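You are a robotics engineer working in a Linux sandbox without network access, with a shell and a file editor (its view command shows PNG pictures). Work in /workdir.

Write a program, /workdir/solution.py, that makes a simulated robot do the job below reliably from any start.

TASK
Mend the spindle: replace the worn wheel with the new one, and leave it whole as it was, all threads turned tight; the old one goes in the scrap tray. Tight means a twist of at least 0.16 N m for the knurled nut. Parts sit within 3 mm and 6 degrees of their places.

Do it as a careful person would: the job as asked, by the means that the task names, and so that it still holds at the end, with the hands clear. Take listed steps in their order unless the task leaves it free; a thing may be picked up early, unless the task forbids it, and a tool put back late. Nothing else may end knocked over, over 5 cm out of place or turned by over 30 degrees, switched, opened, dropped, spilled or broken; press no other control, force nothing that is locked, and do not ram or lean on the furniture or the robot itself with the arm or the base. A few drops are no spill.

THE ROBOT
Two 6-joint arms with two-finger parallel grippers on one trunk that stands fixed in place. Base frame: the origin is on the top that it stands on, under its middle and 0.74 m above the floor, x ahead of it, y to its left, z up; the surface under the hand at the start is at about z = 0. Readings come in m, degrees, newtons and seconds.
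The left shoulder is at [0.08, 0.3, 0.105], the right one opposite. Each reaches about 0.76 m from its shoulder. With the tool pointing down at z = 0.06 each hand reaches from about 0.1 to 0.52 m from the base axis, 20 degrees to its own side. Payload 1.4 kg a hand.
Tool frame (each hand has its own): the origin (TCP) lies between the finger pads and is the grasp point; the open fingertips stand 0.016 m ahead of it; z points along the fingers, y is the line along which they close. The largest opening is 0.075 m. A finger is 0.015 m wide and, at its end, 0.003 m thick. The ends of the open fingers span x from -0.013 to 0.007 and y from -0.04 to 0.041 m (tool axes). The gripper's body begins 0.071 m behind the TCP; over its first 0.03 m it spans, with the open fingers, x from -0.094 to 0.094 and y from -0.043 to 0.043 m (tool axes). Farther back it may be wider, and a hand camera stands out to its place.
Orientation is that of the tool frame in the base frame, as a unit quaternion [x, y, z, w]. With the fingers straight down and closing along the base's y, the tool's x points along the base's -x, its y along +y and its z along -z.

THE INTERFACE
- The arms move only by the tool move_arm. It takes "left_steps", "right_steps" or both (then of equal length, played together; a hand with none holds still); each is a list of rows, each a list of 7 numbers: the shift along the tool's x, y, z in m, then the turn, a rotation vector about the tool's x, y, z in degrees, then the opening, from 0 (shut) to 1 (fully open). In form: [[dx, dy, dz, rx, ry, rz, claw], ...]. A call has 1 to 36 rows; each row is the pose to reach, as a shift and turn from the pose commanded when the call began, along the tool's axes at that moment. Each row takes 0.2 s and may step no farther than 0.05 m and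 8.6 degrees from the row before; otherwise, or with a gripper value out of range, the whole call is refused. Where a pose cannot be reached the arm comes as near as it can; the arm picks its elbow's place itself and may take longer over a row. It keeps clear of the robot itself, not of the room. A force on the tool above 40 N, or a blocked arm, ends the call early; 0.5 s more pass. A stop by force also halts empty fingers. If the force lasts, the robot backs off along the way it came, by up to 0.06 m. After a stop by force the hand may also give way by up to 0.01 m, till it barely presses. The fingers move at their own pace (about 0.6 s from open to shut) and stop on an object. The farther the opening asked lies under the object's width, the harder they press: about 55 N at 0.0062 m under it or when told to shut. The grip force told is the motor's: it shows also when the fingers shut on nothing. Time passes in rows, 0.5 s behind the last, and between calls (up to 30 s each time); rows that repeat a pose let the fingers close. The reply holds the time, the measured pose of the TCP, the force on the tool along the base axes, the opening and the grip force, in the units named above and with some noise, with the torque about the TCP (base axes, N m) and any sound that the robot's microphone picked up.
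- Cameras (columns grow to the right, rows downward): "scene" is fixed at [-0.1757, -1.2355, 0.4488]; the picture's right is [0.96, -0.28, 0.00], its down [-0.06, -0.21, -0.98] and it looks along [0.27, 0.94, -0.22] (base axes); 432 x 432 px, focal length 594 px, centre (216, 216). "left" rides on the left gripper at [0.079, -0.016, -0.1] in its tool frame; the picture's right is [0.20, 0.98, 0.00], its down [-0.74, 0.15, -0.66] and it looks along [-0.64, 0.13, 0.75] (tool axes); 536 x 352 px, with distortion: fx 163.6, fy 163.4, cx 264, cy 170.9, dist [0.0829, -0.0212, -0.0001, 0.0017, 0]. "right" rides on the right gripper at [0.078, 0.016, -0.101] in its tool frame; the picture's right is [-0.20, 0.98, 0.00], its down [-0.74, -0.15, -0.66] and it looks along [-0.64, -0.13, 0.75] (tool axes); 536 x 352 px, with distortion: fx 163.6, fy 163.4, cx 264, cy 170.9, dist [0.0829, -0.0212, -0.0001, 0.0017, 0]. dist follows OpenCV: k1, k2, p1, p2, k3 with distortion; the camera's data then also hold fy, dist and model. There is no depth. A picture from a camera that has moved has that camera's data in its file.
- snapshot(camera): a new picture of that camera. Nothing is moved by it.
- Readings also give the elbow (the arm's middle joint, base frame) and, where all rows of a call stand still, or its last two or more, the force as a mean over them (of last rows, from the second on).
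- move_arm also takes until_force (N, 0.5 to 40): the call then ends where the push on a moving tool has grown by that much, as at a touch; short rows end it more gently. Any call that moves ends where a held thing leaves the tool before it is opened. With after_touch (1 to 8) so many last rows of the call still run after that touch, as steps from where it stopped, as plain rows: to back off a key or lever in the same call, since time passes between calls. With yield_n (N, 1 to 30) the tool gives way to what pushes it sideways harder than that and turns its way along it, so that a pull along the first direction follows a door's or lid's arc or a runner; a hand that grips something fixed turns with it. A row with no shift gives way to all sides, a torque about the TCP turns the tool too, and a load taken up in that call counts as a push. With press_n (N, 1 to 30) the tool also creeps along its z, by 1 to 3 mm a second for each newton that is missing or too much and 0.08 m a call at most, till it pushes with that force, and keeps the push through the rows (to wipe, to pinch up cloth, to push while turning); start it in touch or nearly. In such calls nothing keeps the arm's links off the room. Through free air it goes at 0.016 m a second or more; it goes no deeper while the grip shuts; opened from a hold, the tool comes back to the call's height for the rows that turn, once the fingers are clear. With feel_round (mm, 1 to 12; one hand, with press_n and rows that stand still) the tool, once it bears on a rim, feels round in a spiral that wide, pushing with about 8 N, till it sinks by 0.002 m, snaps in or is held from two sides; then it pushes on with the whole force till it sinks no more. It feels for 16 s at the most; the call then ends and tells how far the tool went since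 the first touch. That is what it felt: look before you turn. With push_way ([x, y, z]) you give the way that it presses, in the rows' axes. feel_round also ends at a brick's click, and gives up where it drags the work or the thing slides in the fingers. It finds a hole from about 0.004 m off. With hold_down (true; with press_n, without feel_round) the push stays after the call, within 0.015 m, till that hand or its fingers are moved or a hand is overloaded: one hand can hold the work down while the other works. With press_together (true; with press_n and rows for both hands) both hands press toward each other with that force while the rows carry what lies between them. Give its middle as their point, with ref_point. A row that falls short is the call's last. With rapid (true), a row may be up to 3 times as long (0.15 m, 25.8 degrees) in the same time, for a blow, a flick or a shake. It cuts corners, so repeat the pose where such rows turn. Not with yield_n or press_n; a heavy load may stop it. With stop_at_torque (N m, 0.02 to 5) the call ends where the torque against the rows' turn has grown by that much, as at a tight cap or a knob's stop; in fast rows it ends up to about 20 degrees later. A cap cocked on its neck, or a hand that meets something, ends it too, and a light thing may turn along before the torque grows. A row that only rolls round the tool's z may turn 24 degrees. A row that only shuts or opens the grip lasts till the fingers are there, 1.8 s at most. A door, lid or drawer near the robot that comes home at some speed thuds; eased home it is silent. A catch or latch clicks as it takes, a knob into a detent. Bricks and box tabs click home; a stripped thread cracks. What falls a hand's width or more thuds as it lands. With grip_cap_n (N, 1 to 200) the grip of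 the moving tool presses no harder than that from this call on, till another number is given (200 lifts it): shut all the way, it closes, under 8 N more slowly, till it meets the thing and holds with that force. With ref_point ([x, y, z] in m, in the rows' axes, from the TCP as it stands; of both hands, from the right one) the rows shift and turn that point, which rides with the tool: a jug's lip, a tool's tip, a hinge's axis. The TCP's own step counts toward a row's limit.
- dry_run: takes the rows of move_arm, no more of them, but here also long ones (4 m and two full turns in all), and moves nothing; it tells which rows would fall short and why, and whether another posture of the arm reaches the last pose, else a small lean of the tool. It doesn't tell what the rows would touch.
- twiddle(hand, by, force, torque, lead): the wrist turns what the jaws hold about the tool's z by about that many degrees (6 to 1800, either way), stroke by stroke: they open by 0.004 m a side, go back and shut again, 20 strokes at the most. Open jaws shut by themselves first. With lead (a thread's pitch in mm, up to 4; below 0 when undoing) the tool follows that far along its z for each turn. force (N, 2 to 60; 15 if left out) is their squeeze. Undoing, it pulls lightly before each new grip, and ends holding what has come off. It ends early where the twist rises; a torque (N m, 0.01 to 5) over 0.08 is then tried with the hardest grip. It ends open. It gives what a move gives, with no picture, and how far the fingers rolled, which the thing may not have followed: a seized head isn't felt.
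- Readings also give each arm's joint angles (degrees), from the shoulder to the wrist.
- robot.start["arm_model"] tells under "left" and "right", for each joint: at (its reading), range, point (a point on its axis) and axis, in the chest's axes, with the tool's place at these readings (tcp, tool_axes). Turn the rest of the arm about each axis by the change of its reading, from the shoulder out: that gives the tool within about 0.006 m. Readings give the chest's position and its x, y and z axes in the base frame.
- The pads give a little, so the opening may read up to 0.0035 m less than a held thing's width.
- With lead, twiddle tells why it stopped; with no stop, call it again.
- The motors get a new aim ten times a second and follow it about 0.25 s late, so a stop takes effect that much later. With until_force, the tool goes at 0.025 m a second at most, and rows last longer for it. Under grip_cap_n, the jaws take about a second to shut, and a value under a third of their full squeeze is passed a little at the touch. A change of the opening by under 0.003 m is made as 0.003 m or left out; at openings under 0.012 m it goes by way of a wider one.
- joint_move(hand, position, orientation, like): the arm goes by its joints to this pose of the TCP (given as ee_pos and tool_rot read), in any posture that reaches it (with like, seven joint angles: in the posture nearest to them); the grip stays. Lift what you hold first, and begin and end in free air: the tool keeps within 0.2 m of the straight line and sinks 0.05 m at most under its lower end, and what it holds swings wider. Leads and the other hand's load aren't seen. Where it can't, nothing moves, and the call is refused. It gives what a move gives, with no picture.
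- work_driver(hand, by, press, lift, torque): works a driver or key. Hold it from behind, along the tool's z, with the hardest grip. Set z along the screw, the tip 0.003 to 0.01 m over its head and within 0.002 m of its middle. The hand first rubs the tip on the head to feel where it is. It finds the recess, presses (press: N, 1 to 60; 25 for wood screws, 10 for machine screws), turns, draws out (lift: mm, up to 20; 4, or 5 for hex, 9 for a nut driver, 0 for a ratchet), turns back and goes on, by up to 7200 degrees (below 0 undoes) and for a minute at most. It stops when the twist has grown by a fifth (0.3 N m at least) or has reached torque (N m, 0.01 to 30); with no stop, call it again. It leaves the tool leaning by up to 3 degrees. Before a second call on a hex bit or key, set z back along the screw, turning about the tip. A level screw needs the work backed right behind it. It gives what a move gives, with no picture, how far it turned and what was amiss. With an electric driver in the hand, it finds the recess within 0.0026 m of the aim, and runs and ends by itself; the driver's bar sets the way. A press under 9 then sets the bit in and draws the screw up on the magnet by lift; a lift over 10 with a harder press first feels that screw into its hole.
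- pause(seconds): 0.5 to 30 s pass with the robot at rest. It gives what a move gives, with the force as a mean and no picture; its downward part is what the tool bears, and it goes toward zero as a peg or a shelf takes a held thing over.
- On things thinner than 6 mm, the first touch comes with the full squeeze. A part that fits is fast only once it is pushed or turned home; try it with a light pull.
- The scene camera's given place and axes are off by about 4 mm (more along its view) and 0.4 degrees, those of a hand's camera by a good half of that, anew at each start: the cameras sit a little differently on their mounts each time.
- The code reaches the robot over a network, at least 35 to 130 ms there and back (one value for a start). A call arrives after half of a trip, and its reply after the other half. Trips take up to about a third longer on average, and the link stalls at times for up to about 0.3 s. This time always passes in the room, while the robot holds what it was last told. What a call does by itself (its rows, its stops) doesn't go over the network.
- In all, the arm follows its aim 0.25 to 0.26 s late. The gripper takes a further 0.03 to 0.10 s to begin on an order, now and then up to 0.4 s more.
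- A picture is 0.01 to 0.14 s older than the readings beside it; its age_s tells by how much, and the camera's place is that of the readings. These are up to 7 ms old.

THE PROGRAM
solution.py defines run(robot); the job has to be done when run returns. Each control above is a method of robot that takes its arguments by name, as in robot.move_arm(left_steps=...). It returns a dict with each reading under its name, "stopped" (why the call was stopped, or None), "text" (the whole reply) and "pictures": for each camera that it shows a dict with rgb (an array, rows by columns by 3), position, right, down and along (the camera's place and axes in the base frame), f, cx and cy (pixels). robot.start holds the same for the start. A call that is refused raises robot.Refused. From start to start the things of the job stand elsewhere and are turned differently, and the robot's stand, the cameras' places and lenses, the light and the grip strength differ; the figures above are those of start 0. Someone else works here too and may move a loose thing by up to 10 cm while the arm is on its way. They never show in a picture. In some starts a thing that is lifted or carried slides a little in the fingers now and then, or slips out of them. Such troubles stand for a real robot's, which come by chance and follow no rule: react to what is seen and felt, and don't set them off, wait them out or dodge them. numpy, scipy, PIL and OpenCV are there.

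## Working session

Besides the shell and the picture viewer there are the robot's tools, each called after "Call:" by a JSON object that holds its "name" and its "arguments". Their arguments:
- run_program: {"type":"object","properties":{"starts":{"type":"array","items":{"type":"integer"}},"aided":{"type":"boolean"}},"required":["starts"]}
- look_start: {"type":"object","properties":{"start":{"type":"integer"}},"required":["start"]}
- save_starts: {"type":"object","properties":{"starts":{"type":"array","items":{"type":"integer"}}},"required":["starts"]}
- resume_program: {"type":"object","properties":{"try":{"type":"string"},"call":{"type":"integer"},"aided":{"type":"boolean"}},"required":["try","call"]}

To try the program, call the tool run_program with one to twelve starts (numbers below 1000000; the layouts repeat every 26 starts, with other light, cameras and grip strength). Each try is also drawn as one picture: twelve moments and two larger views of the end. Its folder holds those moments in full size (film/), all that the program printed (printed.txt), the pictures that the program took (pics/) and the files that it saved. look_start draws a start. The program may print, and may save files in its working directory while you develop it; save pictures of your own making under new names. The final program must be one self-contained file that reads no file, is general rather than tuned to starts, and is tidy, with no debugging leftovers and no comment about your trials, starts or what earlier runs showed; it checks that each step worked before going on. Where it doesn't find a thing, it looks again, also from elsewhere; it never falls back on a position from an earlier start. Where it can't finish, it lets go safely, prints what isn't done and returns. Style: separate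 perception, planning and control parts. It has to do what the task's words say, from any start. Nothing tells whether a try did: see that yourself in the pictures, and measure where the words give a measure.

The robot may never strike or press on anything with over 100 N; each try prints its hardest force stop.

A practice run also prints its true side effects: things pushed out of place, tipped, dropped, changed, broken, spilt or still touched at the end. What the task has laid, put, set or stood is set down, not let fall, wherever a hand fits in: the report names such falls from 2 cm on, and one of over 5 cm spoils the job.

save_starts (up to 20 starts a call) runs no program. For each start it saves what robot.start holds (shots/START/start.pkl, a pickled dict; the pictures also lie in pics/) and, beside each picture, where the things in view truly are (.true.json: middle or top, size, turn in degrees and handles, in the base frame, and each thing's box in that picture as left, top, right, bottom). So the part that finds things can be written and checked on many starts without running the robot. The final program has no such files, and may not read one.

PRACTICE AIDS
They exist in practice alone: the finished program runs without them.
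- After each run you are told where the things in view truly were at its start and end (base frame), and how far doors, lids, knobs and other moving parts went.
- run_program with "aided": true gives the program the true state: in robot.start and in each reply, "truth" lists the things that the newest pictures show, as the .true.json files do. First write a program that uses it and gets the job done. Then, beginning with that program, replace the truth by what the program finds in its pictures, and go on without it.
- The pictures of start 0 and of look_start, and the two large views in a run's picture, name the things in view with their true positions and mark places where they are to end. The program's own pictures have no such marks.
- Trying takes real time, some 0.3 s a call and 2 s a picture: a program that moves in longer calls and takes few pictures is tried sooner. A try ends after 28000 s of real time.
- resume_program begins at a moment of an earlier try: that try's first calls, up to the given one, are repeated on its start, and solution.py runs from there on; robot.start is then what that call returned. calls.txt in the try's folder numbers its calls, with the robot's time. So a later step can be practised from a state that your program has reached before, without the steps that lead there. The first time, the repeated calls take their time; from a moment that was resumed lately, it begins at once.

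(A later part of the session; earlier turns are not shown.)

```bash
cd /workdir && cat src/p8_job.py
```

```text
class Job:
    """The steps of the repair."""

    STEPS = ((GUARD, "table"), (NUT, "table"), (FLANGE, "table"), (WORN_WHEEL, "tray"),
             (NEW_WHEEL, "spindle"), (FLANGE, "spindle"), (NUT, "spindle"), (GUARD, "spindle"))
    NUT_FREE = NUT.seat + THREAD_LENGTH
    TIGHT = 0.45

    def __init__(self, robot):
        self.bench = Bench()
        left, right = self.hands = [Hand(robot, side, self.bench) for side in ("left", "right")]
        left.other, right.other = right, left
        self.bench.arms = [left.arm, right.arm]
        self.lookout = Lookout(robot, self.hands, self.bench)
        self.hand = right
        self.to_do = list(self.STEPS)

    def mend(self):
        self.lookout.survey()
        while self.to_do:
            self.bring(*self.to_do[0])
            del self.to_do[0]

    def bring(self, part, goal):
        for _ in range(12):
            try:
                checkpoint(self); note("STEP", part.name, goal)  #dbg
                if self.hand.part is None:
                    self.take(part, goal)
                if not self.hand.part.upside_down:
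                    return {"table": self.park, "tray": self.scrap, "spindle": self.mount}[goal]()
                self.turn_over()
            except Trouble as trouble:
                print(f"Trouble: {trouble}.")
                note("TROUBLE", trouble)  #dbg
                self.back_off()
        place = None if part.name in self.bench.lost else self.bench.place_of(part)
        if goal != "tray" or place is None or not lies_in_tray(self.bench, place):
            raise Trouble(f"the {part.name} could not be brought to the {goal}")

    def back_off(self):
        """Bring the hand straight up out of the work."""
        hand = self.hand
        if hand.part is None and hand.opening == 0:
            hand.set_opening(hand.width + 0.012)
        lowest = hand.now[2, 3] - 0.02 if hand.part is None else hand.load[2, 3]
        lift = (CLEAR if self.bench.from_shaft(hand.now) < 0.05 else TRAY_HOVER) - lowest
        if lift > 0.006:
            hand.move(raised(hand.now, lift), 0.04)

    def take(self, part, goal):
        """Take a part off the spindle or up from where it lies."""
        bench = self.bench
        for thing in (TRAY, part) if goal == "tray" else (part,):
            if thing.name in bench.lost:
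                self.lookout.seek(bench.as_it_lies(thing))
        part = bench.as_it_lies(part)
        tool = self.reach(part, "rim" if part.upside_down else goal)
        hand, place = self.hand, bench.place_of(part)
        if part is NUT and part.name in bench.stack:
            self.unscrew()
            hand.held = inverse(grasp_on(NUT, 0, NUT.tilts[0]))
        else:
            hand.settle(tool)
            hand.grip(part)
            hand.held = hand.holding(part, tool, place).held
        hand.part = part
        bench.forget(part)
        hand.move(raised(hand.now, place[2, 3] + rise_over(bench, part, place) - hand.load[2, 3]), 0.04)
        self.lookout.look(hand)
        note("  took", hand.side, hand.width, fmt(hand.held), tru(part.name))  #dbg

    def reach(self, part, goal):
        """Bring the open fingers round a part; gives the tool's pose for the grip."""
        def shift():
            if part.name in self.bench.stack:
                self.lookout.look_at_spindle(hand)
                return np.zeros(3)
            return apply(self.lookout.look_at(hand, part) - place, part.pad * EZ)

        for _ in range(3):
            place, plan = self.bench.place_of(part), plan_grasp(self.hands, self.bench, part, goal)
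            if plan is None:
                self.shove(part)
                continue
            hand, tool = plan
            on_spindle = part.name in self.bench.stack
            rise = max(HOVER, CLEAR + 0.02 - tool[2, 3]) if on_spindle else rise_over(self.bench, part, place)
            self.bring_in(hand, raised(tool, rise), part.gap)
            moved = shift()
            if np.linalg.norm(moved) > 0.006:
                continue
            hand.settle(raised(pose(moved) @ tool, rise - 0.005), 0.002)
            if not hand.move(pose(moved) @ tool, until_force=GENTLE):
                hand.barred.append(hand.solve(tool))
                break
            moved = shift()
            if np.linalg.norm(moved) < 0.012:
                return pose(moved) @ tool
            self.back_off()
        raise Trouble(f"the fingers did not get round the {part.name}")

    def bring_in(self, hand, tool, opening):
        self.hand = hand
        hand.other.rest()
        hand.set_opening(opening)
        hand.travel(tool)

    def shove(self, part):
        """With the fingertips, bring a part out of a corner or from its rim onto a face."""
        plan = plan_shove(self.hands, self.bench, part) if part.name in self.bench.loose else None
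        if plan is None:
            self.bench.lost[part.name] = self.bench.place_of(part)[:3, 3]
            raise Trouble(f"no hand gets at the {part.name}")
        (hand, tool, way), top = plan, top_of(part, self.bench.place_of(part))
        self.bring_in(hand, raised(tool, TRAY_HOVER), SHUT)
        tool = pose(top_of(part, self.lookout.look_at(hand, part)) - top) @ tool
        note("SHOVE", hand.side, fmt(tool), way)  #dbg
        if apart(raised(tool, TRAY_HOVER), hand.now)[0] < 0.012:
            hand.drag(tool, way)
            hand.move(raised(hand.now, TRAY_HOVER))
            self.lookout.miss(part, self.lookout.look(hand))
        if part.name in self.bench.lost:
            self.lookout.seek(part)

    def carry_to_free_spot(self, goal):
        """Carry the held part over a spot that the camera shows to be bare; gives its pose there, or None."""
        hand = self.hand
        for _ in range(3):
            spot = plan_landing(hand, hand.joints, goal)
            if spot is None:
                break
            hand.travel(raised(spot, HOVER) @ inverse(hand.held))
            taken = covered_table(self.lookout.look(hand), around(spot[:3, 3], hand.part.radius + 0.012))
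            note("  park", fmt(spot), taken.sum())  #dbg
            if taken.sum() < 4:
                return spot
            self.bench.bare &= ~taken
        return None

    def park(self, goal="table"):
        spot = self.carry_to_free_spot(goal)
        if spot is None:
            raise Trouble(f"there is no free spot for the {self.hand.part.name}")
        self.set_down(spot, HOVER)

    def turn_over(self):
        """Stand the held part on its rim, and roll it on between loose fingers until it tips onto its other face."""
        hand, spot = self.hand, self.carry_to_free_spot("rim")
        if spot is None:
            return self.park()
        hand.drag(raised(spot, -0.014) @ inverse(hand.held), 0.04 * radial(heading(spot[:3, 2])), grip_cap_n=1.5)
        hand.look(); note("ROLLED", hand.width, fmt(hand.now), hand.reply[hand.side + "_wrist_force"], tru(hand.part.name))  #dbg
        self.leave(turned_over(hand.part), standing(apply(hand.now, PAD)), HOVER)

    def scrap(self):
        hand, bench = self.hand, self.bench
        for _ in range(3):
            if TRAY.name in bench.lost:
                self.lookout.seek(TRAY)
                hand.other.rest()
            tray = bench.place_of(TRAY)
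            spot = plan_landing(hand, hand.joints, "tray")
            if spot is None:
                break
            hand.travel(raised(spot, TRAY_HOVER) @ inverse(hand.held))
            moved = (self.lookout.look_at(hand, TRAY) - tray)[:3, 3]
            if np.linalg.norm(moved) < 0.025:
                if not lies_in_tray(bench, self.set_down(pose(moved) @ spot, TRAY_HOVER)):
                    raise Trouble("the worn wheel is not in the tray")
                return
        self.park("relay")
        raise Trouble("this hand does not get to the tray")

    def set_down(self, spot, rise):
        """Stand the held part on a spot; gives where it is seen afterwards."""
        hand = self.hand
        hand.touch_down(spot @ inverse(hand.held))
        return self.leave(hand.part, standing(hand.load[:3, 3], yaw_of(hand.load), spot[2, 3]), rise)

    def leave(self, part, place, rise):
        self.bench.enter(part, place)
        self.hand.let_go(self.hand.part)
        self.hand.move(raised(self.hand.now, rise))
        return self.lookout.look_at(self.hand, part)

    def mount(self):
        """Put the held part on its seat on the spindle."""
        hand, part = self.hand, self.hand.part
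        seat = plan_landing(hand, hand.joints, "spindle")
        if seat is None or not self.thread_on(raised(seat, -part.seat)):
            self.back_off()
            self.park("table" if hand is nearest(self.hands, self.bench.spindle[:3, 3])[0] else "relay")
            raise Trouble(f"the {part.name} does not go on the spindle in this grip")
        self.bench.enter_on_spindle(part, hand.load[2, 3])
        if part is NUT:
            self.screw_down()
        else:
            hand.let_go(part)
        hand.move(raised(hand.now, max(0.025, CLEAR + 0.015 - hand.now[2, 3])))
        if self.lookout.height_on_spindle(hand, part) > part.seat + 0.002:
            raise Trouble(f"the {part.name} is not down on its seat")
        self.bench.enter_on_spindle(part, part.seat)

    def thread_on(self, axis):
        """Lead the held part down over the shaft or the pins as far as it slides. False if it won't go."""
        def tool_at(height, aside=(0, 0), yaw=0.0):
            return axis @ standing(aside, yaw, height) @ inverse(self.hand.held)

        self.hand.travel(tool_at(CLEAR + 0.004))
        self.lookout.look_at_spindle(self.hand)
        for _ in range(3):
            self.line_up(tool_at)
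            if self.slide_down(tool_at):
                return True
        return False

    def line_up(self, tool_at):
        """Bring the held part, by sight, to just over where it enters."""
        hand, entry = self.hand, self.hand.part.entry
        hand.move(tool_at(entry + 0.012), 0.04)
        for height in (0.008, 0.005, 0.004, 0.003, 0.003):
            self.lookout.look_at_spindle(hand)
            distance, angle = apart(tool_at(hand.load[2, 3]) @ hand.held, hand.load)
            if height < 0.005 and distance < 0.0008 and angle < 1.2:
                return
            hand.creep(tool_at(entry + height))

    def slide_down(self, tool_at):
        """Lower the held part in short steps, and wiggle it where it sticks. False if it doesn't get down."""
        hand, part = self.hand, self.hand.part
        bottom = self.NUT_FREE if part is NUT else part.seat
        wiggles = [0.006, 0.0045, 0.003]
        for depth in (0.0, 0.004):
            hand.creep(tool_at(part.entry - depth))
        for _ in range(25):
            aim = max(hand.load[2, 3] - 0.009, bottom - 0.005)
            hand.move(tool_at(aim), 0.025)
            note("  in", round(aim, 4), fmt(inverse(self.bench.spindle) @ hand.load), hand.reply[hand.side + "_wrist_force"])  #dbg
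            if aim > bottom - 0.002 and hand.load[2, 3] < aim + 0.005:
                continue
            self.lookout.look_at_spindle(hand)
            if hand.load[2, 3] < bottom + 0.0025:
                hand.move(tool_at(hand.load[2, 3] - 0.002), rest=0)
                return True
            if not wiggles:
                break
            size, height = wiggles.pop(), hand.load[2, 3] - 0.0045
            note("WIGGLE", size)  #dbg
            hand.follow([hand.solve(tool_at(height, size * radial(angle), 700 * size * np.sin(np.radians(1.5 * angle))))
                         for angle in range(0, 721, 45)])
        return False

    def swing(self, yaw, height, step=7.5, **options):
        """Turn the hand about the shaft, as for a nut with its foot at that height. False if it stopped short."""
        hand = self.hand
        grasp = grasp_on(NUT, 0, NUT.tilts[0]) if hand.part is None else inverse(hand.held)
        turned = wrap(yaw - 180 - yaw_of(hand.now))
        yaws = np.linspace(yaw - turned, yaw, int(abs(turned) / step) + 2)[1:]
        return hand.follow([hand.solve(standing(self.bench.spindle[:3, 3], y, height) @ grasp) for y in yaws], **options)

    def stroke_ends(self):
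        yaws = stroke_yaws(self.hand, self.bench)
        if len(yaws) < 5:
            raise Trouble("there is no room to turn the nut")
        return yaws[0], yaws[-1], (yaws[-1] - yaws[0]) / 360 * PITCH

    def unscrew(self):
        """Undo the nut stroke by stroke, until it comes up at a light pull."""
        hand, (low, high, lead) = self.hand, self.stroke_ends()
        height, nearly_free = self.bench.stack[NUT.name][1], self.NUT_FREE - 0.0013
        if height > nearly_free:
            # A nut that has fallen back on the thread's end may jam until it is turned in a little.
            self.swing(high, height, rest=1)
            hand.grip(NUT, 15)
        for stroke in range(int(2 * THREAD_LENGTH / lead)):
            self.swing(low, height, rest=1)
            if stroke % 4 == 0:
                height = self.lookout.height_on_spindle(hand, NUT)
            hand.grip(NUT)
            height = min(height + lead, self.NUT_FREE)
            self.swing(high, height)
            if height > nearly_free:
                before = hand.now[2, 3]
                self.swing(high, height + 0.008, rest=1)
                note("  pull", stroke, round(hand.now[2, 3] - before, 4))  #dbg
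                if hand.now[2, 3] - before > 0.0025:
                    return
                self.swing(high, height)
            hand.let_go(NUT)
        raise Trouble("the nut did not come off")

    def screw_down(self):
        """Run the held nut down its thread and turn it tight."""
        hand, (low, high, lead) = self.hand, self.stroke_ends()
        height = self.NUT_FREE
        for stroke in range(int(2 * THREAD_LENGTH / lead)):
            press = 0.003 if height > self.NUT_FREE - 0.002 else 0.0
            ran_free = self.swing(low, height - lead - press, stop_at_torque=0.2)
            note("  stroke", stroke, ran_free, round(height, 4), hand.width, hand.reply[hand.side + "_wrist_force"], hand.reply[hand.side + "_wrist_torque"])  #dbg
            hand.let_go(NUT)
            height = max(height - lead, NUT.seat)
            self.swing(high, height, rest=1)
            if stroke % 3 == 0 or not ran_free:
                height = self.lookout.height_on_spindle(hand, NUT)
            if stroke == 0 and height < NUT.seat + THREAD_LENGTH / 3:
                self.bench.enter_on_spindle(turned_over(NUT), height)
                raise Trouble("the thread does not take the nut this way up")
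            if not ran_free and height < NUT.seat + 0.002 and self.tighten(height):
                return
            hand.grip(NUT, 15)
        raise Trouble("the nut did not get tight")

    def tighten(self, height):
        """Turn the nut on in small steps until it resists enough. False if it keeps turning."""
        hand = self.hand
        start = yaw_of(hand.now) + 180
        hand.grip(NUT)
        for turned in np.arange(1.5, 50, 1.5):
            self.swing(start - turned, height)
            note("  tighten", turned, round(wrap(start - 180 - yaw_of(hand.now)), 1), hand.reply[hand.side + "_wrist_force"], hand.reply[hand.side + "_wrist_torque"])  #dbg
            if hand.twist > self.TIGHT:
                hand.let_go(NUT)
                return True
        return False

    def put_down_here(self):
        hand = self.hand
        if hand.part is not None:
            hand.move(raised(hand.now, -0.004 - hand.load[2, 3]), until_force=GENTLE / 2)
            hand.let_go(hand.part)

    def withdraw(self):
        """Put down what is still held and take the hands out of the way."""
        steps = [self.back_off, self.park, self.put_down_here] if self.hand.part is not None else []
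        steps += [self.back_off] if self.bench.spindle is not None else []
        for step in steps + [self.hand.rest, self.hand.other.rest]:
            try:
                step()
            except (Trouble, self.hand.robot.Refused) as trouble:
                print(f"While withdrawing: {trouble}.")


def run(robot):
    job = Job(robot)
    try:
        job.mend()
        print("The new wheel is on, the nut is tight, the guard is back and the worn wheel lies in the scrap tray.")
    except (Trouble, robot.Refused) as trouble:
        print(f"Stopped: {trouble}.")
        print("Not done: " + ", ".join(f"{part.name} to the {goal}" for part, goal in job.to_do) + ".")
    job.withdraw()
```

```bash
cd /workdir && cat src/p5_plan.py; ps aux | grep sim.py | head
```

```text
# ======================================================================================
# Planning
# ======================================================================================

TOOL_DOWN = np.diag([-1.0, 1.0, -1.0])
WORK_RADIUS = 0.48
YAWS = np.arange(-180, 180, 10.0)
SPARE_TILTS = (8, 0, -10, -20, -30, 35, 42)
TURNING_TILTS = (-32, 38)
RIGHTING_TILTS = (60, 45, -30, 75, -42, 30)
SHOVING_TILTS = (-32, -15, 0, 18, 38)
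# The height of a part's foot when it is clear of the shaft, and how far over a part or the tray the hand waits.
CLEAR = SHAFT_TOP + 0.014
HOVER = 0.04
TRAY_HOVER = 0.055
# Postures that a way may pass: the reach from the arm's base, the height and the tilt of the tool.
STOPOVERS = ((0.2, 0.13, 10), (0.16, 0.2, 14), (0.2, 0.21, 20), (0.3, 0.08, 18), (0.3, 0.16, 20), (0.28, 0.23, 25),
             (0.17, 0.27, 31), (0.22, 0.29, 35), (0.33, 0.31, 42))


def tool_axes(yaw, tilt):
    """The fingers point down and lean by `tilt` toward the heading `yaw`; the camera is behind them."""
    return turn(yaw * EZ) @ turn(-tilt * EY) @ TOOL_DOWN


def grasp_on(part, yaw, tilt):
    """The tool's pose in a part's frame."""
    axes = tool_axes(yaw, tilt)
    return pose(part.pad * EZ - axes @ PAD, axes)


class Arm:
    """Kinematics of one arm. Its joints: heading, shoulder, elbow, wrist pitch, wrist yaw, roll."""

    SHOULDER_OUT, UPPER, FORE, WRIST = 0.02, 0.264, np.array([0.245, 0.0, 0.06]), 0.074
    TOOL = pose((0.166, 0, -0.044), turn(90 * EY))

    def __init__(self, model, chest):
        self.base = np.add(chest, [*model["point"][0][:2], model["point"][1][2]])
        ranges = np.delete(np.array(model["range"], float), 2, axis=0)
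        ranges[0] = np.abs(ranges[0]).min() * np.array([-1, 1])
        ranges[4] -= 90
        self.low, self.high = ranges.T

    def heading_to(self, point):
        return heading(point - self.base)

    def distance_to(self, point):
        return np.linalg.norm((point - self.base)[..., :2], axis=-1)

    def joints(self, tool):
        """The joint angles for a tool pose, or None if the arm is too short."""
        wrist = tool @ inverse(self.TOOL)
        azimuth = self.heading_to(wrist[:3, 3])
        pitch, yaw, roll = Rotation.from_matrix(turn(-azimuth * EZ) @ wrist[:3, :3]).as_euler("YZX", degrees=True)
        out = self.distance_to(wrist[:3, 3]) - self.SHOULDER_OUT - self.WRIST * np.cos(np.radians(pitch))
        up = wrist[2, 3] - self.base[2] + self.WRIST * np.sin(np.radians(pitch))
        span, fore = np.hypot(out, up), np.linalg.norm(self.FORE)
        if not 0.05 < span < self.UPPER + fore:
            return None
        at_shoulder = np.arccos((self.UPPER ** 2 + span ** 2 - fore ** 2) / (2 * self.UPPER * span))
        at_elbow = np.arccos((self.UPPER ** 2 + fore ** 2 - span ** 2) / (2 * self.UPPER * fore))
        shoulder = np.degrees(np.arctan2(out, up) - at_shoulder)
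        elbow = np.degrees(np.pi - at_elbow + np.arctan2(self.FORE[2], self.FORE[0]))
        return np.array([azimuth, shoulder, elbow, pitch + 90 - shoulder - elbow, yaw, roll])

    def slack(self, joints):
        """How far the nearest joint is from its limit, or the elbow from being stretched."""
        return min(np.min(joints - self.low), np.min(self.high - joints), (joints[2] - 22) / 4)

    def chain(self, joints):
        """For rows of joint angles: the tool poses, and balls that cover the links from the wrist back."""
        def about(axis, angles):
            return turn(np.outer(angles, axis))

        q = np.atleast_2d(joints).T
        upper = about(EZ, q[0]) @ about(EY, q[1])
        fore = upper @ about(EY, q[2] - 90)
        link = fore @ about(EY, q[3])
        shoulder = self.base + self.SHOULDER_OUT * radial(q[0])
        elbow = shoulder + self.UPPER * upper[..., 2]
        knuckle = elbow + fore @ self.FORE
        wrist = np.tile(np.eye(4), (len(knuckle), 1, 1))
        wrist[:, :3, 3] = knuckle + self.WRIST * link[..., 0]
        wrist[:, :3, :3] = link @ about(EZ, q[4]) @ about(EX, q[5])
        centres = [wrist[:, :3, 3] + 0.05 * link[..., 2]]
        centres += [knuckle + s * (elbow - knuckle) for s in np.arange(5) / 5]
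        centres += [elbow + s * (shoulder - elbow) for s in np.arange(7) / 6]
        balls = np.stack(centres, axis=1)
        return wrist @ self.TOOL, np.concatenate([balls, np.full((*balls.shape[:2], 1), 0.042)], axis=2)

    def tool(self, joints):
        return self.chain(joints)[0][0]

    def posture(self, azimuth, reach, height, tilt):
        return self.joints(pose((self.base + reach * radial(azimuth)) * [1, 1, 0] + height * EZ,
                                tool_axes(azimuth, tilt)))

    def balls(self, joints, on_tool):
        """For rows of joint angles: the balls that ride on the tool, and those of the links."""
        tools, links = self.chain(joints)
        moved = np.tile(on_tool, (len(tools), 1, 1))
        moved[..., :3] = np.einsum("nij,kj->nki", tools[:, :3, :3], on_tool[:, :3]) + tools[:, None, :3, 3]
        return moved, links


def calibrate(arm, bearings):
    """Where the spindle stands in an arm's own terms, and how far its joints are from their readings.

    A bearing is a pair of joint readings and the tool's pose in the spindle's frame.
    """
    joints, tools = map(np.array, zip(*bearings))

    def misses(x):
        miss = arm.chain(joints + [0, *x[4:]])[0] - standing(x, x[3], x[2]) @ tools
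        return np.concatenate([miss[:, :3, 3].ravel() / 0.002, miss[:, :3, :3].ravel() / 0.012,
                               x[4:] / [2, 2, 2, 3, 3], [x[2] / 0.005]])

    first = arm.tool(joints[0]) @ inverse(tools[0])
    x = least_squares(misses, [*first[:2, 3], 0, yaw_of(first), 0, 0, 0, 0, 0], loss="soft_l1", x_scale="jac").x
    return standing(x, x[3], x[2]), x[4:]


def outside(excess):
    """The signed distance from a box-like shape, given how far a point exceeds it along each axis."""
    return np.linalg.norm(np.maximum(excess, 0), axis=-1) + np.minimum(excess.max(-1), 0)


def from_post(points, foot, radius, top):
    across = np.linalg.norm(points[..., :2] - foot[:2], axis=-1)
    return outside(np.stack([across - radius, points[..., 2] - top], axis=-1))


def from_solid(points, solid):
    if isinstance(solid, Box):
        return outside(np.abs(points - solid.centre) - solid.half)
    return np.maximum(from_post(points, solid.centre, solid.radius, solid.high), -points[..., 2])


def from_balls(points, balls):
    return np.min(np.linalg.norm(points[..., None, :] - balls[..., None, :, :3], axis=-1) - balls[..., None, :, 3], -1)


def from_trunk(points):
    """The trunk is a round foot with a mast that leans back."""
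    mast = unit(np.array([-0.3, 0.0, 1.0]))
    off_mast = np.linalg.norm(np.cross(points - 0.06 * EZ, mast), axis=-1) - 0.03
    return np.minimum(from_post(points, np.zeros(2), 0.052, 0.08), off_mast)


def from_arm_foot(points, base):
    """An arm stands on a post and a flat plate."""
    plate = outside(np.abs(points - base * [1, 1, 0]) - [0.038, 0.105, 0.045])
    return np.minimum(from_post(points, base, 0.042, 0.12), plate)


class Bench:
    """What is known of the things on the table.

    By name, `stack` holds the parts on the spindle with their heights, `loose` the other things with their places,
    and `lost` the points near which things have to be looked for again.
    """

    def __init__(self):
        self.arms = []
        self.spindle = None
        self.leaflets = []
        self.bare = np.zeros(TABLE.shape[:2], bool)
        self.stack = {part.name: (part, part.seat) for part in STACK}
        self.loose = {}
        self.lost = {}

    def place_of(self, thing):
        if thing.name in self.stack:
            return raised(self.spindle, self.stack[thing.name][1])
        return self.loose.get(thing.name, (thing, None))[1]

    def as_it_lies(self, thing):
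        return {**self.stack, **self.loose}.get(thing.name, (thing, None))[0]

    def forget(self, thing):
        for entries in (self.stack, self.loose, self.lost):
            entries.pop(thing.name, None)

    def without(self, thing):
        twin = copy(self)
        twin.stack, twin.loose, twin.lost = dict(self.stack), dict(self.loose), dict(self.lost)
        twin.forget(thing)
        return twin

    def enter(self, thing, place):
        self.forget(thing)
        if is_round(thing) and not is_tipped(place):
            place = standing(apply(place, thing.pad * EZ), yaw_of(place), place[2, 3])
        self.loose[thing.name] = (thing, place)

    def enter_on_spindle(self, part, height):
        self.forget(part)
        self.stack[part.name] = (part, height)

    def from_shaft(self, place):
        return np.linalg.norm((place - self.spindle)[:2, 3])

    def things(self, skip):
        """(solids, place) of all that may hide the thing `skip`."""
        return ([(spindle_solids(self.stack.values()), self.spindle)] + [(LEAFLET, place) for place in self.leaflets]
                + [(thing.solids, place) for thing, place in self.without(skip).without(TRAY).loose.values()])

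    def distance(self, points, skip=()):
        """How far points are from the nearest thing, other than the table and the things named in `skip`."""
        gaps = [from_trunk(points)] + [from_arm_foot(points, arm.base) for arm in self.arms]
        planes = LEAFLET[0].planes
        gaps += [np.max(apply(inverse(place), points) @ planes[:, :3].T + planes[:, 3], -1) for place in self.leaflets]
        things = [(thing.solids, place) for thing, place in self.loose.values() if thing.name not in skip]
        if self.spindle is not None:
            stack = [entry for name, entry in self.stack.items() if name not in skip]
            things.append((spindle_solids(stack), self.spindle))
        for solids, place in things:
            local = apply(inverse(place), points)
            gaps += [from_solid(local, solid) for solid in solids]
        return np.min(gaps, axis=0)


def shortest_route(nodes, is_free):
    """The shortest free chain of the given joint angles from the first to the second, or None."""
    cost = np.linalg.norm((nodes[:, None] - nodes) * [1, 1.5, 1.5, 0.7, 0.7, 0.4], axis=2) + 8
    free = set()
    for _ in range(500):
        length, onward = dijkstra(cost, indices=1, return_predecessors=True)
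        if np.isinf(length[0]):
            break
        route = [0]
        while route[-1] != 1:
            route.append(onward[route[-1]])
        for a, b in zip(route, route[1:]):
            if (a, b) not in free and not is_free(joint_steps(nodes[a], nodes[b], 2.5)):
                cost[a, b] = cost[b, a] = np.inf
                break
            free.add((a, b))
        else:
            return nodes[route]
    return None


def plan_route(hand, start, goal):
    """Joint angles between which the arm goes from the start to the goal, clear of everything; or None."""
    arm, on_tool = hand.arm, hand.tool_balls(loaded=True)
    ends = hand.clearance([start, goal], on_tool)
    stops = [arm.joints(raised(arm.tool(end), lift)) for end in (start, goal) for lift in (0.03, 0.06, 0.1, 0.15)]
    for middle in np.linspace(start, goal, 6):
        for reach, height, tilt in STOPOVERS:
            stops.append(arm.posture(middle[0], reach, height, tilt))
            stops.append(np.concatenate([stops[-1][:4], middle[4:]]))
    stops = np.unique(np.round(hand.limited([joints for joints in stops if joints is not None], 2.5)), axis=0)
    for margin in (0.025, 0.015, 0.007):
        def clear(path):
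            eased = [gap - 0.002 + max(0.04 * margin, -0.1 * gap) * np.abs(path - end).max(1)
                     for gap, end in zip(ends, (start, goal))]
            return hand.clearance(path, on_tool) >= np.minimum(margin, np.minimum(*eased))

        route = shortest_route(np.vstack([start, goal, stops[clear(stops)]]), lambda path: clear(path).all())
        if route is not None:
            note("  route", hand.side, len(route), margin, ends.round(3), goal.round())  #dbg
            return route
    return None


def nearest(hands, point):
    return sorted(hands, key=lambda hand: hand.arm.distance_to(point))


def joint_steps(a, b, step):
    return np.linspace(a, b, int(np.abs(b - a).max() / step) + 2)[1:]


def ease(hand, part, grasp, place, yaws, rise, spare=False):
    """For each yaw of a part at a place: how well the hand gets there from `rise` over it; -inf if it doesn't.

    The part itself is in the way only if it is tipped or to be spared.
    """
    scores = np.full(len(yaws), -np.inf)
    on_tool = hand.tool_balls(part.gap)
    skip = [] if spare or is_tipped(place) else [part.name]
    skip += [TRAY.name] if lies_in_tray(hand.bench, place) else []
    for k, yaw in enumerate(yaws):
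        tool = turned_to(place, yaw) @ grasp
        path = [hand.arm.joints(raised(tool, lift)) for lift in (0, 0.02, max(0.03, rise / 2), rise)]
        slack = min(map(hand.slack, path))
        if slack > 2.5 and all(np.abs(path[0] - joints).max() > 8 for joints in hand.barred):
            gap = hand.clearance(path, on_tool, skip, floor=0.0 if part is GUARD else -0.03).min()
            if gap > -0.003:
                scores[k] = np.interp(gap, [-0.003, 0.005, 0.02], [-1, 0.3, 1]) + min(slack, 8) / 20
                scores[k] -= abs(path[0][5]) / 200
    return scores


def rise_over(bench, part, place):
    """How far over a place a part has to be lifted before it travels."""
    if place[2, 3] > HOUSING_TOP - 0.01:
        return CLEAR - (HOUSING_TOP if is_tipped(place) else place[2, 3])
    if part is GUARD and is_tipped(place):
        return HOVER + 0.03
    return TRAY_HOVER if lies_in_tray(bench, place) else HOVER


def landings(hand, goal):
    """The places at the goal where the hand can put the part that it holds, as (score, place); best first."""
    bench, part, grasp, found = hand.bench, hand.part, inverse(hand.held), []
    tilt = -np.degrees(np.arcsin(hand.held[0, 2]))
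    if goal == "spindle":
        places = [raised(bench.spindle, part.seat)] if min(part.tilts) - 7 < tilt < max(part.tilts) + 7 else []
    elif goal == "tray":
        places = [bench.place_of(TRAY) @ pose((x, 0, TRAY_FLOOR)) for x in (0, -0.025, 0.025)]
    elif goal == "rim":
        places = [] if min(TURNING_TILTS) + 7 < tilt < max(TURNING_TILTS) - 7 else parking_spots(hand, bench, part)
        tipping = pose(axes=turn((tilt - (-37 if tilt > 0 else 47)) * EY))
        grasp = raised(tipping, half_height(part, tipping)) @ raised(grasp, -part.height / 2)
    else:
        places = parking_spots(hand, bench, part, shared=goal == "relay")
    for rank, place in enumerate(places):
        yaws = np.array([yaw_of(place)]) if part is GUARD and goal == "spindle" else YAWS
        scores = ease(hand, part, grasp, place, yaws, rise_over(bench, part, place))
        if part is GUARD:
            # Best it faces the arm as it does on the spindle.
            swing = hand.arm.heading_to(place[:3, 3]) - hand.arm.heading_to(bench.spindle[:3, 3])
            scores -= np.abs(wrap(yaws - yaw_of(bench.spindle) - swing)) / 100
        if np.isfinite(scores.max()):
            tool = turned_to(place, yaws[scores.argmax()]) @ grasp
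            found.append((scores.max() - 0.1 * rank, tool @ hand.held))
    return sorted(found, key=lambda landing: -landing[0])


def plan_landing(hand, start, goal):
    """The best place at the goal to which the held part can be carried from the joint angles `start`, or None."""
    for _, place in landings(hand, goal):
        over = hand.solve(raised(place, rise_over(hand.bench, hand.part, place)) @ inverse(hand.held))
        if plan_route(hand, start, over) is not None:
            return place
    return None


def plan_grasp(hands, bench, part, goal):
    """The hand and the tool's pose with which a part is best taken in order to bring it to the goal, or None.

    A part that lies awkwardly is taken in whatever way will do, to be put down in a better place first.
    """
    if is_tipped(bench.place_of(part)):
        return best_grasp(hands, bench, part, "table", RIGHTING_TILTS, least=-9) if part is GUARD else None
    tilts = part.tilts if part.name in bench.stack else part.tilts + SPARE_TILTS
    return (best_grasp(hands, bench, part, goal, TURNING_TILTS if goal == "rim" else part.tilts, least=0.4)
            or best_grasp(hands, bench, part, "table", tilts, least=-9))


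def best_grasp(hands, bench, part, goal, tilts, least):
    place, plans = bench.place_of(part), []
    rise = rise_over(bench, part, place)
    for hand in hands:
        for rank, tilt in enumerate(tilts):
            grasp = raised(grasp_on(part, 0, tilt), 0.003 if is_tipped(place) else 0)
            scores = ease(hand, part, grasp, place, YAWS, max(rise, HOVER))
            scores[scores < least] = -np.inf
            if part is GUARD and goal == "spindle":
                scores += ease(hand, part, grasp, raised(bench.spindle, part.seat),
                               YAWS + yaw_of(bench.spindle) - yaw_of(place), CLEAR - part.seat)
            tool = turned_to(place, YAWS[scores.argmax()]) @ grasp
            score = scores.max() - 0.1 * min(rank, 3) - hand.arm.distance_to(bench.spindle[:3, 3])
            if goal != "table" and np.isfinite(score):
                score += max((there for there, _ in landings(hand.holding(part, tool, place), goal)), default=-np.inf)
            if np.isfinite(score):
                plans.append((score, hand, tool))
    for _, hand, tool in sorted(plans, key=lambda plan: -plan[0]):
        lifted = hand.solve(raised(tool, rise))
        if (plan_route(hand, hand.joints, lifted) is not None
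                and plan_landing(hand.holding(part, tool, place), lifted, goal) is not None):
            return hand, tool
    return None


def plan_shove(hands, bench, part):
    """The hand, the pose and the stroke with which the shut fingertips shove a part that lies awkwardly; or None.

    It goes into the open or, if it is tipped, along its axis onto a face. The fingers push from behind; where they
    don't fit in there, they bear on its top.
    """
    place, plans = bench.place_of(part), []
    top, tipped, yaws = top_of(part, place), is_tipped(place), YAWS[::2]
    behind, under = (part.height / 2 + 0.022, 0.007) if tipped else (part.radius + 0.02, part.height / 2)
    for ahead in radial(heading(place[:3, 2]) + np.arange(0, 360, 180 if tipped else 30)):
        track = top - 0.005 * EZ + np.outer((0.02, 0.04, 0.06), ahead)
        room = bench.distance(track, [part.name]) - part.radius
        if room.min() < -0.004 or floor_at(bench, pose(track[-1])) != floor_at(bench, pose(top)):
            continue
        strokes = ((True, top - under * EZ - behind * ahead, behind + 0.024),
                   (False, top - 0.007 * EZ - (0 if tipped else 0.45 * part.radius) * ahead, 0.06))
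        for hand, tilt, (pushing, start, length) in product(hands, SHOVING_TILTS, strokes):
            tip = pose(axes=tool_axes(0, tilt)) @ pose(-FINGERTIP)
            scores = np.min([ease(hand, part._replace(gap=SHUT), tip, pose(start + way * ahead), yaws, TRAY_HOVER,
                                  spare=pushing and way == 0) for way in (0, length / 2, length)], axis=0)
            if np.isfinite(scores.max()):
                tool = standing(start, yaws[scores.argmax()], start[2]) @ tip
                plans.append((scores.max() + 50 * room.mean() + 2 * pushing, hand, tool, length * ahead))
    return max(plans, key=lambda plan: plan[0])[1:] if plans else None


def parking_spots(hand, bench, part, shared=False):
    """Places on the bare table with room round them, within easy reach and near the spindle; best first.

    A shared place is one where the other hand can take the part over.
    """
    room = distance_transform_edt(bench.bare) * CELL - part.radius
    gap = bench.distance(TABLE + 0.01 * EZ) - part.radius
    score = (np.minimum(room, 0.05) + np.interp(gap, (0, 0.07, 0.14), (0, 0.07, 0.095))
             - 0.5 * np.maximum(np.abs(hand.arm.distance_to(TABLE) - 0.315) - 0.065, 0)
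             - (0.02 if part is GUARD else 0.08) * np.linalg.norm(TABLE - bench.spindle[:3, 3], axis=-1))
    if shared:
        score -= 2 * np.maximum(hand.other.arm.distance_to(TABLE) - 0.48, 0)
    score[(room < 0.012) | (gap < 0.025) | ~around(bench.spindle[:3, 3], WORK_RADIUS - 0.05)] = -np.inf
    spots = []
    while len(spots) < 8 and np.isfinite(score.max()):
        spots.append(standing(TABLE.reshape(-1, 3)[score.argmax()]))
        score[around(spots[-1][:3, 3], 0.04)] = -np.inf
    return spots


def stroke_yaws(hand, bench):
    """The tool's yaws, in rising order, through which the hand can turn the nut in one stroke."""
    yaws = hand.arm.heading_to(bench.spindle[:3, 3]) + np.linspace(-60, 60, 17)
    free = np.isfinite(ease(hand, NUT, grasp_on(NUT, 0, NUT.tilts[0]), raised(bench.spindle, NUT.seat), yaws, 0.018))
    runs = np.split(np.flatnonzero(free), np.flatnonzero(np.diff(np.flatnonzero(free)) > 1) + 1)
    return yaws[max(runs, key=len)]


def lies_in_tray(bench, place):
    tray = bench.place_of(TRAY)
    return tray is not None and np.all(np.abs((inverse(tray) @ place)[:2, 3]) < TRAY.solids[0].half[:2])


def floor_at(bench, place):
    """The height of the surface on which a loose part at that place stands."""
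    if np.all(np.abs((inverse(bench.spindle) @ place)[:2, 3]) < HOUSING[0].half[:2]):
        return HOUSING_TOP
    return TRAY_FLOOR if lies_in_tray(bench, place) else 0.0


agent     8120  0.0  0.1   5260  4204 ?        S    07:28   0:00 sh -c for seed in 11 12 13; do for s in $(seq 0 25); do timeout 200 python3 sim.py $seed .7 $s 2>&1 | sed "s/^/$seed: /" ; done; done
agent     8723  0.0  0.0   7696  3264 ?        S    07:53   0:00 timeout 200 python3 sim.py 13 .7 13
agent     8772  0.0  0.0   4320  2652 ?        S    07:53   0:00 grep sim.py
```

```bash
cd /workdir && cat sim.py; cat rs.py; cat q6.py
```

```text
"""planner-only rehearsal of the whole Job: sim.py SEED STARTS..."""
from t9 import *
import traceback
def checkpoint(j): pass
class R2(FR):
    class Refused(Exception): pass
    def move_arm(s,**k):
        r=FR.move_arm(s,**k)
        for h in s.job.hands:
            if h.side+'_steps' in k:
                if h.opening==0: r[h.side+'_width']=s.w
                if h.part: s.top=max(s.top,h.load[2,3]);s.carry+=len(k[h.side+'_steps'])
        return r
class L2(Lookout):
    def survey(s):
        b=s.bench;T=s.T;g=s.g;sh=pose([*(g.normal(size=2)*[.008,.004]+[.004,0]),0])
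        tp=lambda n,d=90:sh@standing(T[n]['centre'],T[n]['yaw']+d)
        b.spindle=tp('wheel guard');b.leaflets=[tp('leaflet')@pose([-.0965+g.normal()*.005,0,0])];b.loose={'tray':(TRAY,tp('scrap tray',0)),'new wheel':(NEW_WHEEL,tp('new wheel'))}
        b.bare=(b.distance(TABLE+.002*EZ)>.012)&(TABLE[...,0]>.1)&(TABLE[...,0]<.56)&(abs(TABLE[...,1]-b.spindle[1,3])<.48)
        loc=apply(inverse(b.leaflets[0]),TABLE);b.bare&=~((loc[...,0]>0)&(abs(loc[...,1])<.24))
        for h in s.hands:
            h.arm.base=h.arm.base+sh[:3,3]+g.normal(size=3)*[.007,.007,.002];h.offset=h.usual_offset=g.normal(size=6)*[.7,.7,1,1.7,1.5,1.5]
            h.move(pose(h.now[:3,3]*[1,1,0]+[-.02,0,.22],tool_axes(h.joints[0],25)))
        for h in s.hands: h.rest()
        s.true={}
    def look(s,h): pass
    def seek(s,t): s.bench.lost.pop(t.name,None)
    def miss(s,t,v): s.bench.enter(t,pose(.05*unit(s.way))@s.bench.place_of(t));s.o.append('<shove>')
    def look_at_spindle(s,h,without=None): pass
    def height_on_spindle(s,h,p): return p.seat
    def look_at(s,h,t):
        b=s.bench;p=b.place_of(t)
        if h.now[2,3]>p[2,3]+getattr(t,'pad',0)+.03 and s.g.random()<s.pm and t.name not in s.true and t is not WORN_WHEEL:
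            for _ in range(30):
                q=standing(p[:3,3]+radial(s.g.uniform(0,360))*s.g.uniform(.04,.1),yaw_of(p)+s.g.uniform(-20,20))
                if b.distance(q[:3,3]+.01*EZ,[t.name])>getattr(t,'radius',.08)+.015:
                    b.enter(t,q);s.true[t.name]=1;s.o.append(f'mv({t.name[:2]} {q[0,3]:.2f},{q[1,3]:.2f})');break
        return b.place_of(t)
def one(s,seed,pm):
    r=R2(start(s));r.top=r.carry=0;j=r.job=Job(r);l=j.lookout=L2(r,j.hands,j.bench);l.T=truth(s);l.g=np.random.default_rng([s,seed]);l.pm=pm;o=l.o=[];t0=time.time()
    def grip(h,part,force=200): r.w=part.width;h.set_opening(0.);o.append(part.name[:2]+h.side[0].upper()+f"{h.clearance([h.joints],h.tool_balls(part.gap),[part.name],-.03)[0]*1e3:.0f}")
    Hand.drag=lambda h,t,w:setattr(l,'way',w)
    Hand.grip=grip;Hand.touch_down=lambda h,t:h.move(t)
    def uns(): lo,hi,_=j.stroke_ends();o.append(f'n{hi-lo:.0f}');j.swing(hi,.13);grip(j.hand,NUT)
    def scr(): lo,hi,_=j.stroke_ends();o.append(f'n{hi-lo:.0f}');j.hand.let_go(NUT);j.swing(hi,.12)
    j.unscrew,j.screw_down=uns,scr
    j.line_up=lambda f:None;j.slide_down=lambda f:j.hand.move(f(j.hand.part.seat))
    globals_=Job.mend.__globals__;globals_['print']=lambda x:o.append('<'+x[14:]+'>');globals_['checkpoint']=lambda j:None;globals_['covered_table']=lambda v,r:r&False
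    try: j.mend();j.withdraw();res='ok'
    except Trouble as e: res='FAIL '+str(e)
    except Exception: res=' '.join(traceback.format_exc().split())[-200:]
    o=[x for i,x in enumerate(o) if not i or x!=o[i-1]]
    builtins.print(s,res,' '.join(o),f'top{r.top:.2f} c{r.carry} {time.time()-t0:.0f}s',flush=True);return j
if __name__=='__main__':
    for s in sys.argv[3:]: one(int(s),int(sys.argv[1]),float(sys.argv[2]))
from t9 import *
def checkpoint(j): pass
def restored(n,s,k):
    ck=log(n,s)['ck'];d=pickle.loads(ck[list(ck)[k]]);N=NAMES
    pic=dict(rgb=np.zeros((4,4,3)),f=1,cx=0,cy=0,right=EX,down=EY,along=EZ,position=EX)
    r=FR(dict(d['start'],pictures=dict(left=pic,right=pic)));j=Job(r);b=j.bench
    b.spindle,b.leaflets,b.bare=d['spindle'],d['leaflets'],d['bare'];b.stack={k:(N[k],v) for k,v in d['stack'].items()};b.loose={k:(N[k],v) for k,v in d['loose'].items()}
    b.lost=d.get("lost",{})
    for h,x in zip(j.hands,d['hands']):
        h.arm.base=x.pop('base');h.__dict__.update(x);h.part=N.get(x['part']);r.r.update({k:v for k,v in h.reply.items() if k.startswith(h.side)});h.aim=h.read
        if h.side==d['hand']: j.hand=h
    return j
def why(h,q,on,skip=(),floor=0):
    tool,links=h.arm.balls([q],on);B=np.concatenate([tool,links[:,:9]],1)[0];b=h.bench;p=B[:,:3]
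    pl=LEAFLET[0].planes;other=np.concatenate(h.other.arm.balls(h.other.at_rest,h.other.tool_balls()),axis=1)[0]
    d=dict(trunk=from_trunk(p),leaf=np.min([np.max(apply(inverse(l),p)@pl[:,:3].T+pl[:,3],-1) for l in b.leaflets],0),all=b.distance(p,skip),other=from_balls(p,other)-.02,floor=p[:,2]-floor)
    own=4*(from_balls(tool[...,:3],links[:,5:])-tool[...,3]-.012)
    return {k:(int((v-B[:,3]).min()*1e3),int((v-B[:,3]).argmin())) for k,v in d.items()},int(own.min()*1e3),round(float(h.slack(q)),1)
import sim,sys
from sim import *
from rs import why
G=Job.mend.__globals__
class Done(BaseException): pass
tr=Hand.travel
def spy(h,t):
    try: tr(h,t)
    except NoWay as e:
        goal=h.solve(t) if np.ndim(t)==2 else t
        builtins.print(e,[f.name for f in traceback.extract_stack()][-5:],h.part and h.part.name,h.opening,h.width,'\n',h.joints.round(),why(h,h.joints,h.tool_balls(loaded=True)),'\n',goal.round(),why(h,goal,h.tool_balls(loaded=True)),'\n',{k:fmt(v[1]) for k,v in h.bench.loose.items()},fmt(h.bench.leaflets[0]));raise Done
Hand.travel=spy
try: one(int(sys.argv[1]),int(sys.argv[2]),.7)
except Done: pass
```

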